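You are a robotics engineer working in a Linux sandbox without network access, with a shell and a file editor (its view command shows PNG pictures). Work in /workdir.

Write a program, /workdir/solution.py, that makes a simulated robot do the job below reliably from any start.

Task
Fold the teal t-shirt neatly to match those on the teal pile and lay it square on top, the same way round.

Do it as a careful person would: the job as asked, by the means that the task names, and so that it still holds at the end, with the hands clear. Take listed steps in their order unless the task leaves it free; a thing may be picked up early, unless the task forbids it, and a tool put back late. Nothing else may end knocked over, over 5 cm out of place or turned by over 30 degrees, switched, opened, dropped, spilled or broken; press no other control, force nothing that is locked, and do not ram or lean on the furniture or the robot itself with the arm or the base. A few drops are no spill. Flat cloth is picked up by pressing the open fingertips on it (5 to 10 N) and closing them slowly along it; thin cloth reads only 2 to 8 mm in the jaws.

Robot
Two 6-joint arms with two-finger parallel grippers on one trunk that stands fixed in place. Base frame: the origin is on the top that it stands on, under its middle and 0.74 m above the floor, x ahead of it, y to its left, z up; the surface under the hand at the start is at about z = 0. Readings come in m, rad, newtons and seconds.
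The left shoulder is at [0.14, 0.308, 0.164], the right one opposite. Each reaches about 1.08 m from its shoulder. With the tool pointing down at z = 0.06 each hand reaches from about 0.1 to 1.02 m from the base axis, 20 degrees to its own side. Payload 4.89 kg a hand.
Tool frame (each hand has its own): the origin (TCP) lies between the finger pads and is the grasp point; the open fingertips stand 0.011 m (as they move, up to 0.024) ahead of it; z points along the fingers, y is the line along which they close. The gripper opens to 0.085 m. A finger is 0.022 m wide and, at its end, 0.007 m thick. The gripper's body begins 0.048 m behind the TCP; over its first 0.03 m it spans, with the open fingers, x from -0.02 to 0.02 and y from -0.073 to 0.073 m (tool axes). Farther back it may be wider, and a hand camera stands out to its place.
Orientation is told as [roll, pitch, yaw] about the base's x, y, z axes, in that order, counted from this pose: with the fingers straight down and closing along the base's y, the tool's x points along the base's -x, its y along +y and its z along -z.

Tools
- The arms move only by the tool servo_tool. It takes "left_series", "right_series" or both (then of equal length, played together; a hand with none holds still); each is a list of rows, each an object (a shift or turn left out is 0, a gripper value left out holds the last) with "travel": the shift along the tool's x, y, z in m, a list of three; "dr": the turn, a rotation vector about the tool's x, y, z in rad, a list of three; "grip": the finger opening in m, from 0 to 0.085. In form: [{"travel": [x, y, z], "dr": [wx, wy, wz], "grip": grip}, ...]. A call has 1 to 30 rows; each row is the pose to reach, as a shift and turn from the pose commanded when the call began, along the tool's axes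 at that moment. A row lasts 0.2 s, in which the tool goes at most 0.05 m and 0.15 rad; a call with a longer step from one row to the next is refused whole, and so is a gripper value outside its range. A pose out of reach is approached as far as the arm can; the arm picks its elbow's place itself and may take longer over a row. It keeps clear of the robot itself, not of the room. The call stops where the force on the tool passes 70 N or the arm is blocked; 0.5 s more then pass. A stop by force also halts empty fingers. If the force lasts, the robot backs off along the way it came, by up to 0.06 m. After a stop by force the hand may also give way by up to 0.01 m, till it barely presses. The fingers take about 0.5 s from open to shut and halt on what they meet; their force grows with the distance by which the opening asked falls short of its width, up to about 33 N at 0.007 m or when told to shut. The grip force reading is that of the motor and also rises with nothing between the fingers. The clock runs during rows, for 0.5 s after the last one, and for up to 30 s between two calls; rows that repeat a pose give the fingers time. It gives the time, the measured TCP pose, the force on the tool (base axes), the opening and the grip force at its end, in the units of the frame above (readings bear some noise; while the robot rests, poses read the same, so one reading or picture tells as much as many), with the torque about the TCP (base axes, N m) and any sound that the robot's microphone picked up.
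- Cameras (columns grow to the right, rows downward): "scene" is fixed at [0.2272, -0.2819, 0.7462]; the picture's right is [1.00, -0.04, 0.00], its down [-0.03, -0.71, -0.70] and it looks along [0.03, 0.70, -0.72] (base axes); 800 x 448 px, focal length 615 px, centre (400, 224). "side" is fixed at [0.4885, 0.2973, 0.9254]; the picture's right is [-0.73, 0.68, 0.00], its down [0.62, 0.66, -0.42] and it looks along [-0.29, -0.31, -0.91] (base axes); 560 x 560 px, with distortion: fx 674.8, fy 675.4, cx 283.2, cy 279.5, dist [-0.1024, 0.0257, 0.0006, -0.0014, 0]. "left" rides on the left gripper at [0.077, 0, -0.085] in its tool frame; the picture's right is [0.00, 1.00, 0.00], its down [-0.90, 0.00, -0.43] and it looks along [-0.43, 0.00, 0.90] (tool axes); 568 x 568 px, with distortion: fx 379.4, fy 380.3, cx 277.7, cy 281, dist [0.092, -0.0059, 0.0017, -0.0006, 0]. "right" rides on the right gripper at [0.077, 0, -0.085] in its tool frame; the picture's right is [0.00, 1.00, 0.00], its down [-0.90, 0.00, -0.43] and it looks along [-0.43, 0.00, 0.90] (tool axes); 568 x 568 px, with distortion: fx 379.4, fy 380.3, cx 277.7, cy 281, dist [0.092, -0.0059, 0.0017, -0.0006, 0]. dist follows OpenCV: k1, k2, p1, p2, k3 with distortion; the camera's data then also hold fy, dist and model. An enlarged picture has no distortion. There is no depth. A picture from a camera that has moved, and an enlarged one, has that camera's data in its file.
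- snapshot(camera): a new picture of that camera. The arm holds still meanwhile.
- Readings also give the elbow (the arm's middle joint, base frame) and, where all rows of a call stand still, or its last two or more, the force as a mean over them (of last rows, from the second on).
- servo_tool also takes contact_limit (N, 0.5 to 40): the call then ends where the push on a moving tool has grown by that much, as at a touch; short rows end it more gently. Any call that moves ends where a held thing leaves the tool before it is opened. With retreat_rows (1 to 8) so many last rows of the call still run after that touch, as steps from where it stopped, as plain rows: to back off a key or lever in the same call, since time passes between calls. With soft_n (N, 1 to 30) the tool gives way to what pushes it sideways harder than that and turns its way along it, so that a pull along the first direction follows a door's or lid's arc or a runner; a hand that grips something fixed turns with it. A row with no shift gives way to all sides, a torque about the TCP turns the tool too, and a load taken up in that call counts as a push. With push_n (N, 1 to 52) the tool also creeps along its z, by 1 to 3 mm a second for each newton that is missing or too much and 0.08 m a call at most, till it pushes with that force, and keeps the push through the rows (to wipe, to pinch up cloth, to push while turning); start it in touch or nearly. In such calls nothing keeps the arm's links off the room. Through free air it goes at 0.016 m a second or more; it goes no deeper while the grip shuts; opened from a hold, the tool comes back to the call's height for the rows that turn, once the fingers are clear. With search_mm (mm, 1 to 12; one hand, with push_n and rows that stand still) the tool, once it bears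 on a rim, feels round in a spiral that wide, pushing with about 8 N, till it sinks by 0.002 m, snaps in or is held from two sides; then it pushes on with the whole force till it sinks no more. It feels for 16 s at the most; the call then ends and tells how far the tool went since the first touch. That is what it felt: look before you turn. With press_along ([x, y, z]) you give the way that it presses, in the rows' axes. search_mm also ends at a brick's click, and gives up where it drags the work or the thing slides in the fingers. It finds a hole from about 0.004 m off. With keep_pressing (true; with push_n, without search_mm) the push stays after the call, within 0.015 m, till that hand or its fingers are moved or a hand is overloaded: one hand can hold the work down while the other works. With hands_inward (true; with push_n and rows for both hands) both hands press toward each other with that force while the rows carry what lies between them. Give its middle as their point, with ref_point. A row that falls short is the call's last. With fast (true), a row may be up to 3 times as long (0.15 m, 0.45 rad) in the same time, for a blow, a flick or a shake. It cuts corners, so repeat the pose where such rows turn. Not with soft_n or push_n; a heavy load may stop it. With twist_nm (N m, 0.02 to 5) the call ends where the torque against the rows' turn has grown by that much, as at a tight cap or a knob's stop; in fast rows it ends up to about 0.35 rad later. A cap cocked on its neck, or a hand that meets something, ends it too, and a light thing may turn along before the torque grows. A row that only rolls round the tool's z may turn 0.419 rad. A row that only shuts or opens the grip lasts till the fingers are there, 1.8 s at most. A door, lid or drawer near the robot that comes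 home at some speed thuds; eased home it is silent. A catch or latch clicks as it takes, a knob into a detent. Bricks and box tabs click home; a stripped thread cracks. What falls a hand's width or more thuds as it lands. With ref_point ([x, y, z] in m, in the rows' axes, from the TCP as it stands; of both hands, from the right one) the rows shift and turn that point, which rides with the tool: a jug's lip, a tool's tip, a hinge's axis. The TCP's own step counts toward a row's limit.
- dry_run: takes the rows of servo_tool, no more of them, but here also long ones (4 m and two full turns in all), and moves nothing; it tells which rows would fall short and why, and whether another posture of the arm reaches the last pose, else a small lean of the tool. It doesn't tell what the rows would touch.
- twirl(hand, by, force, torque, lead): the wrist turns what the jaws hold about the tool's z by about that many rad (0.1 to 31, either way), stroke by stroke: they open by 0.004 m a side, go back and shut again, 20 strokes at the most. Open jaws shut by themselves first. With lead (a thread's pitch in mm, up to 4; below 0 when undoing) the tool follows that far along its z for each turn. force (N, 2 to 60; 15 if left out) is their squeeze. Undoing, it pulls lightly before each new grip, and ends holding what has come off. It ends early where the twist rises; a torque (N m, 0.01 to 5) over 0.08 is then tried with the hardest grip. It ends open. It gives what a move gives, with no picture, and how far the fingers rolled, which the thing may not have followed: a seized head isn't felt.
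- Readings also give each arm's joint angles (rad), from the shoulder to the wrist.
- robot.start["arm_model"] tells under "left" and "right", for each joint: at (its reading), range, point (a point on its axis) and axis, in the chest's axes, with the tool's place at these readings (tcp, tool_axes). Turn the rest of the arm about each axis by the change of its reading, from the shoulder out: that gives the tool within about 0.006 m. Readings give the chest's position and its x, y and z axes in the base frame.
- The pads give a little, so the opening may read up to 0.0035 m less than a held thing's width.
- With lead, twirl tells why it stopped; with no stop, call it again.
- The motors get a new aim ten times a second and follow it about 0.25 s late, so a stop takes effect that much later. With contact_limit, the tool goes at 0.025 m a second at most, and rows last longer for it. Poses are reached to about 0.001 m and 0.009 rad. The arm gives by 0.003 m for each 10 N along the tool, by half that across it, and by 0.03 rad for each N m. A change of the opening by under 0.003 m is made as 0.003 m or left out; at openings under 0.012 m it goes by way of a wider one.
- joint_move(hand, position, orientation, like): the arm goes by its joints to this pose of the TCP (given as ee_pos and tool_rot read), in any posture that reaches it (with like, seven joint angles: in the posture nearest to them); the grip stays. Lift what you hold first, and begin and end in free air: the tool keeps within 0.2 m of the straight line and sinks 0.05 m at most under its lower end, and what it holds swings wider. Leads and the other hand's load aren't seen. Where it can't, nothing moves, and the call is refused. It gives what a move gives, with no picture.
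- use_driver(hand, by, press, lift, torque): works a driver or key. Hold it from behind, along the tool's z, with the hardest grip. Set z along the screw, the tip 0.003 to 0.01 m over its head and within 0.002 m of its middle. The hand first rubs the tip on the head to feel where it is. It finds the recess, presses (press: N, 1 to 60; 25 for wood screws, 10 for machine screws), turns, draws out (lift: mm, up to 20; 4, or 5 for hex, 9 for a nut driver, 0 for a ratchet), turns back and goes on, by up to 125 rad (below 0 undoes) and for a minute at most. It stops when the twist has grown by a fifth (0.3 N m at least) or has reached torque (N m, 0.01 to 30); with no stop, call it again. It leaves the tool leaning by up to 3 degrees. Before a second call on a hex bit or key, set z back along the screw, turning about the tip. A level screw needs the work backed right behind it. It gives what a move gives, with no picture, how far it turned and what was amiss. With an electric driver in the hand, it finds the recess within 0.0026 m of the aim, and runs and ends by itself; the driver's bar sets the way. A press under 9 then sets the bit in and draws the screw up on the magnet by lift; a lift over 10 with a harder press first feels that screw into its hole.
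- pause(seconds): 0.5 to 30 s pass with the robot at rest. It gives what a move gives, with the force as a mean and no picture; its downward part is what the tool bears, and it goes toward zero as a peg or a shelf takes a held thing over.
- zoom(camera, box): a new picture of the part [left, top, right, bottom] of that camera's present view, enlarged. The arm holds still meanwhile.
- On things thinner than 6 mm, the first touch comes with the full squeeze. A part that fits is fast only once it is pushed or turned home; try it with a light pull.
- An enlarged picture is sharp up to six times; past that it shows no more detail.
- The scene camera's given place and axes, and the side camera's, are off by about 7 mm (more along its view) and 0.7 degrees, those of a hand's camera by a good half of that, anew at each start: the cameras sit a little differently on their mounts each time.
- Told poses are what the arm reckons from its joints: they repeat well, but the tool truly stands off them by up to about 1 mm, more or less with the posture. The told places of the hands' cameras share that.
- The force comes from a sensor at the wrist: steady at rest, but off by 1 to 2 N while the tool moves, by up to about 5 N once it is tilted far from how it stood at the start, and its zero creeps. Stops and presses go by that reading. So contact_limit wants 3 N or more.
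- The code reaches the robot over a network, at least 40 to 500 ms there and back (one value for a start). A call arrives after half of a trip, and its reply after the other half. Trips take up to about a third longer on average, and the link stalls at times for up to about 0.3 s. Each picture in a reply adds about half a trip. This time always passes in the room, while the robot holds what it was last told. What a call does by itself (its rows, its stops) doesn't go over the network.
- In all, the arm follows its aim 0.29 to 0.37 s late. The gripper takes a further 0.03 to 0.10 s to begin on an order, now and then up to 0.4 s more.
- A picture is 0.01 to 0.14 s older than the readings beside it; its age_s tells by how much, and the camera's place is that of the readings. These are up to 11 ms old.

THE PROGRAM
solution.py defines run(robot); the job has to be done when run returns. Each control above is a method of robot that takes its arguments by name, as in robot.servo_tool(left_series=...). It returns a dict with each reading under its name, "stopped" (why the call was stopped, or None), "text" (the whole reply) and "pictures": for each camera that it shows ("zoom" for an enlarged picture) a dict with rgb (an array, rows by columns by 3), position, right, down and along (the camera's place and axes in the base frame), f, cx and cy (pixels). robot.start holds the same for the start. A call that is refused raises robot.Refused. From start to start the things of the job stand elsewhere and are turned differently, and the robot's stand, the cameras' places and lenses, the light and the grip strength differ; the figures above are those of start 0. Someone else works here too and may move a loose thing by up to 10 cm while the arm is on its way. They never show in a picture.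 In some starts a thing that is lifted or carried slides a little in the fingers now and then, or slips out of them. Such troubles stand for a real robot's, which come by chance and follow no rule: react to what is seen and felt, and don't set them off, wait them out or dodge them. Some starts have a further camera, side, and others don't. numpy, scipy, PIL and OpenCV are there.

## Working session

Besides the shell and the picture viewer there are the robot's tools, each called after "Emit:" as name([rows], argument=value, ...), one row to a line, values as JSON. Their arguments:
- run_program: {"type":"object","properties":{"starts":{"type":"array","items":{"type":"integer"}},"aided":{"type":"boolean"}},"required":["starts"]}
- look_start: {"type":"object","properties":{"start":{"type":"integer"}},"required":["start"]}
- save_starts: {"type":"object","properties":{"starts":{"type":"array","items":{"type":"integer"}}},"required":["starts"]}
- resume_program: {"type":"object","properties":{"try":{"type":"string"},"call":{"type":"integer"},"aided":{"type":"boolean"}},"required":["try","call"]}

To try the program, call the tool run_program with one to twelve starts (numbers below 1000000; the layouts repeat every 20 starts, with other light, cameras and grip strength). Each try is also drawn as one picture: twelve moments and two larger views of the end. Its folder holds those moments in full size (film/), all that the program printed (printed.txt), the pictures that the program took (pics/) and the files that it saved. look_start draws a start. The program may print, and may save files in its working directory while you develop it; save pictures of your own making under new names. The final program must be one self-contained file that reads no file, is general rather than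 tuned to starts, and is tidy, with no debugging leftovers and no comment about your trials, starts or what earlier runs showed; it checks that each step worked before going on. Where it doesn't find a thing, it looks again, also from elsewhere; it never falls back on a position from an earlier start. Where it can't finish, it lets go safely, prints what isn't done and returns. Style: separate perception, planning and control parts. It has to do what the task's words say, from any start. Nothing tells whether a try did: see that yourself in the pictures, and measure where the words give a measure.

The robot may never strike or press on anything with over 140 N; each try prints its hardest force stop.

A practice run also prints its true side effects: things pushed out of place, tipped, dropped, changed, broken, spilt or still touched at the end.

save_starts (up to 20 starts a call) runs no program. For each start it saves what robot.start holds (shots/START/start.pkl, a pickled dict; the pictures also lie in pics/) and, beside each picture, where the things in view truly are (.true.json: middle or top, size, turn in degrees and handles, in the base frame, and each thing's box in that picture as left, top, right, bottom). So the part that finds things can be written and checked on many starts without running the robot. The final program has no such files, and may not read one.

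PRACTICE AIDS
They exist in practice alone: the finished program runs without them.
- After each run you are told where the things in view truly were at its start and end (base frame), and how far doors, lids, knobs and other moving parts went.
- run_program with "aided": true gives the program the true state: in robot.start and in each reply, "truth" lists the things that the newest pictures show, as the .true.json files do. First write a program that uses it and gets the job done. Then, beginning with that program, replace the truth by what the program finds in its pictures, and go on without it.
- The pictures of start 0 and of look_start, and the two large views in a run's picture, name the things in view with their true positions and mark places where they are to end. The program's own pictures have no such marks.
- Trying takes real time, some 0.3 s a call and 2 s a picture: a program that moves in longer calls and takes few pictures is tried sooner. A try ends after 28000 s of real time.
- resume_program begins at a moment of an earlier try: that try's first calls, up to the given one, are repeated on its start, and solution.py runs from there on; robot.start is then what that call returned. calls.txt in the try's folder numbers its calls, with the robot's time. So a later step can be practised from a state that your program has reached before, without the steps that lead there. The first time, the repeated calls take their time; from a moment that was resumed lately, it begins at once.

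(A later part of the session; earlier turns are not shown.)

View /workdir/dev/v.png

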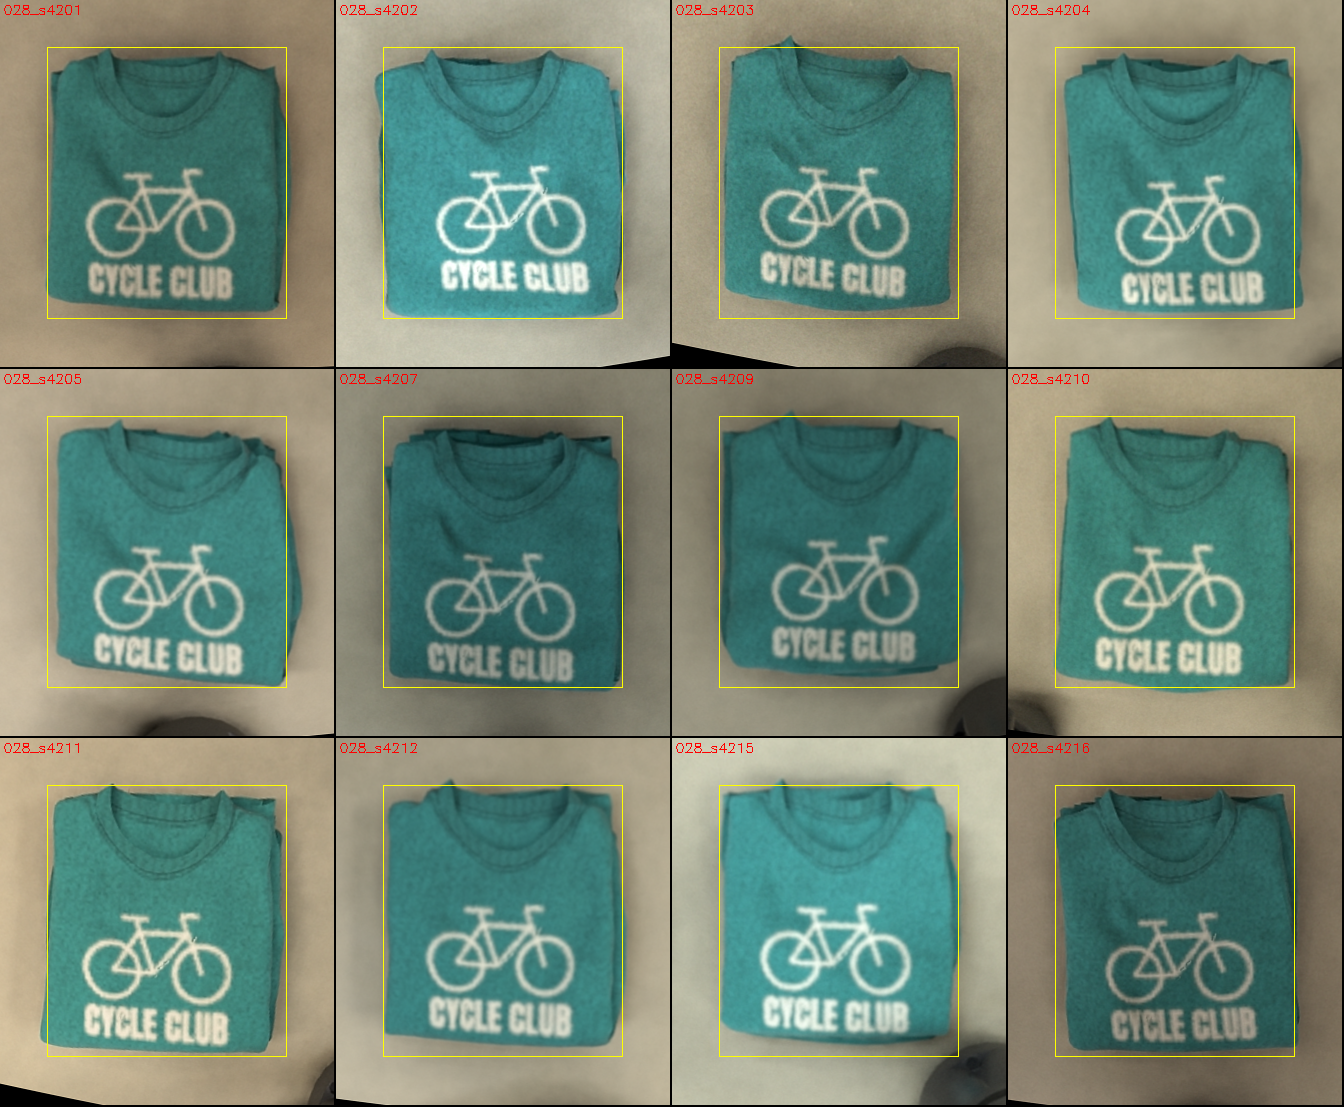

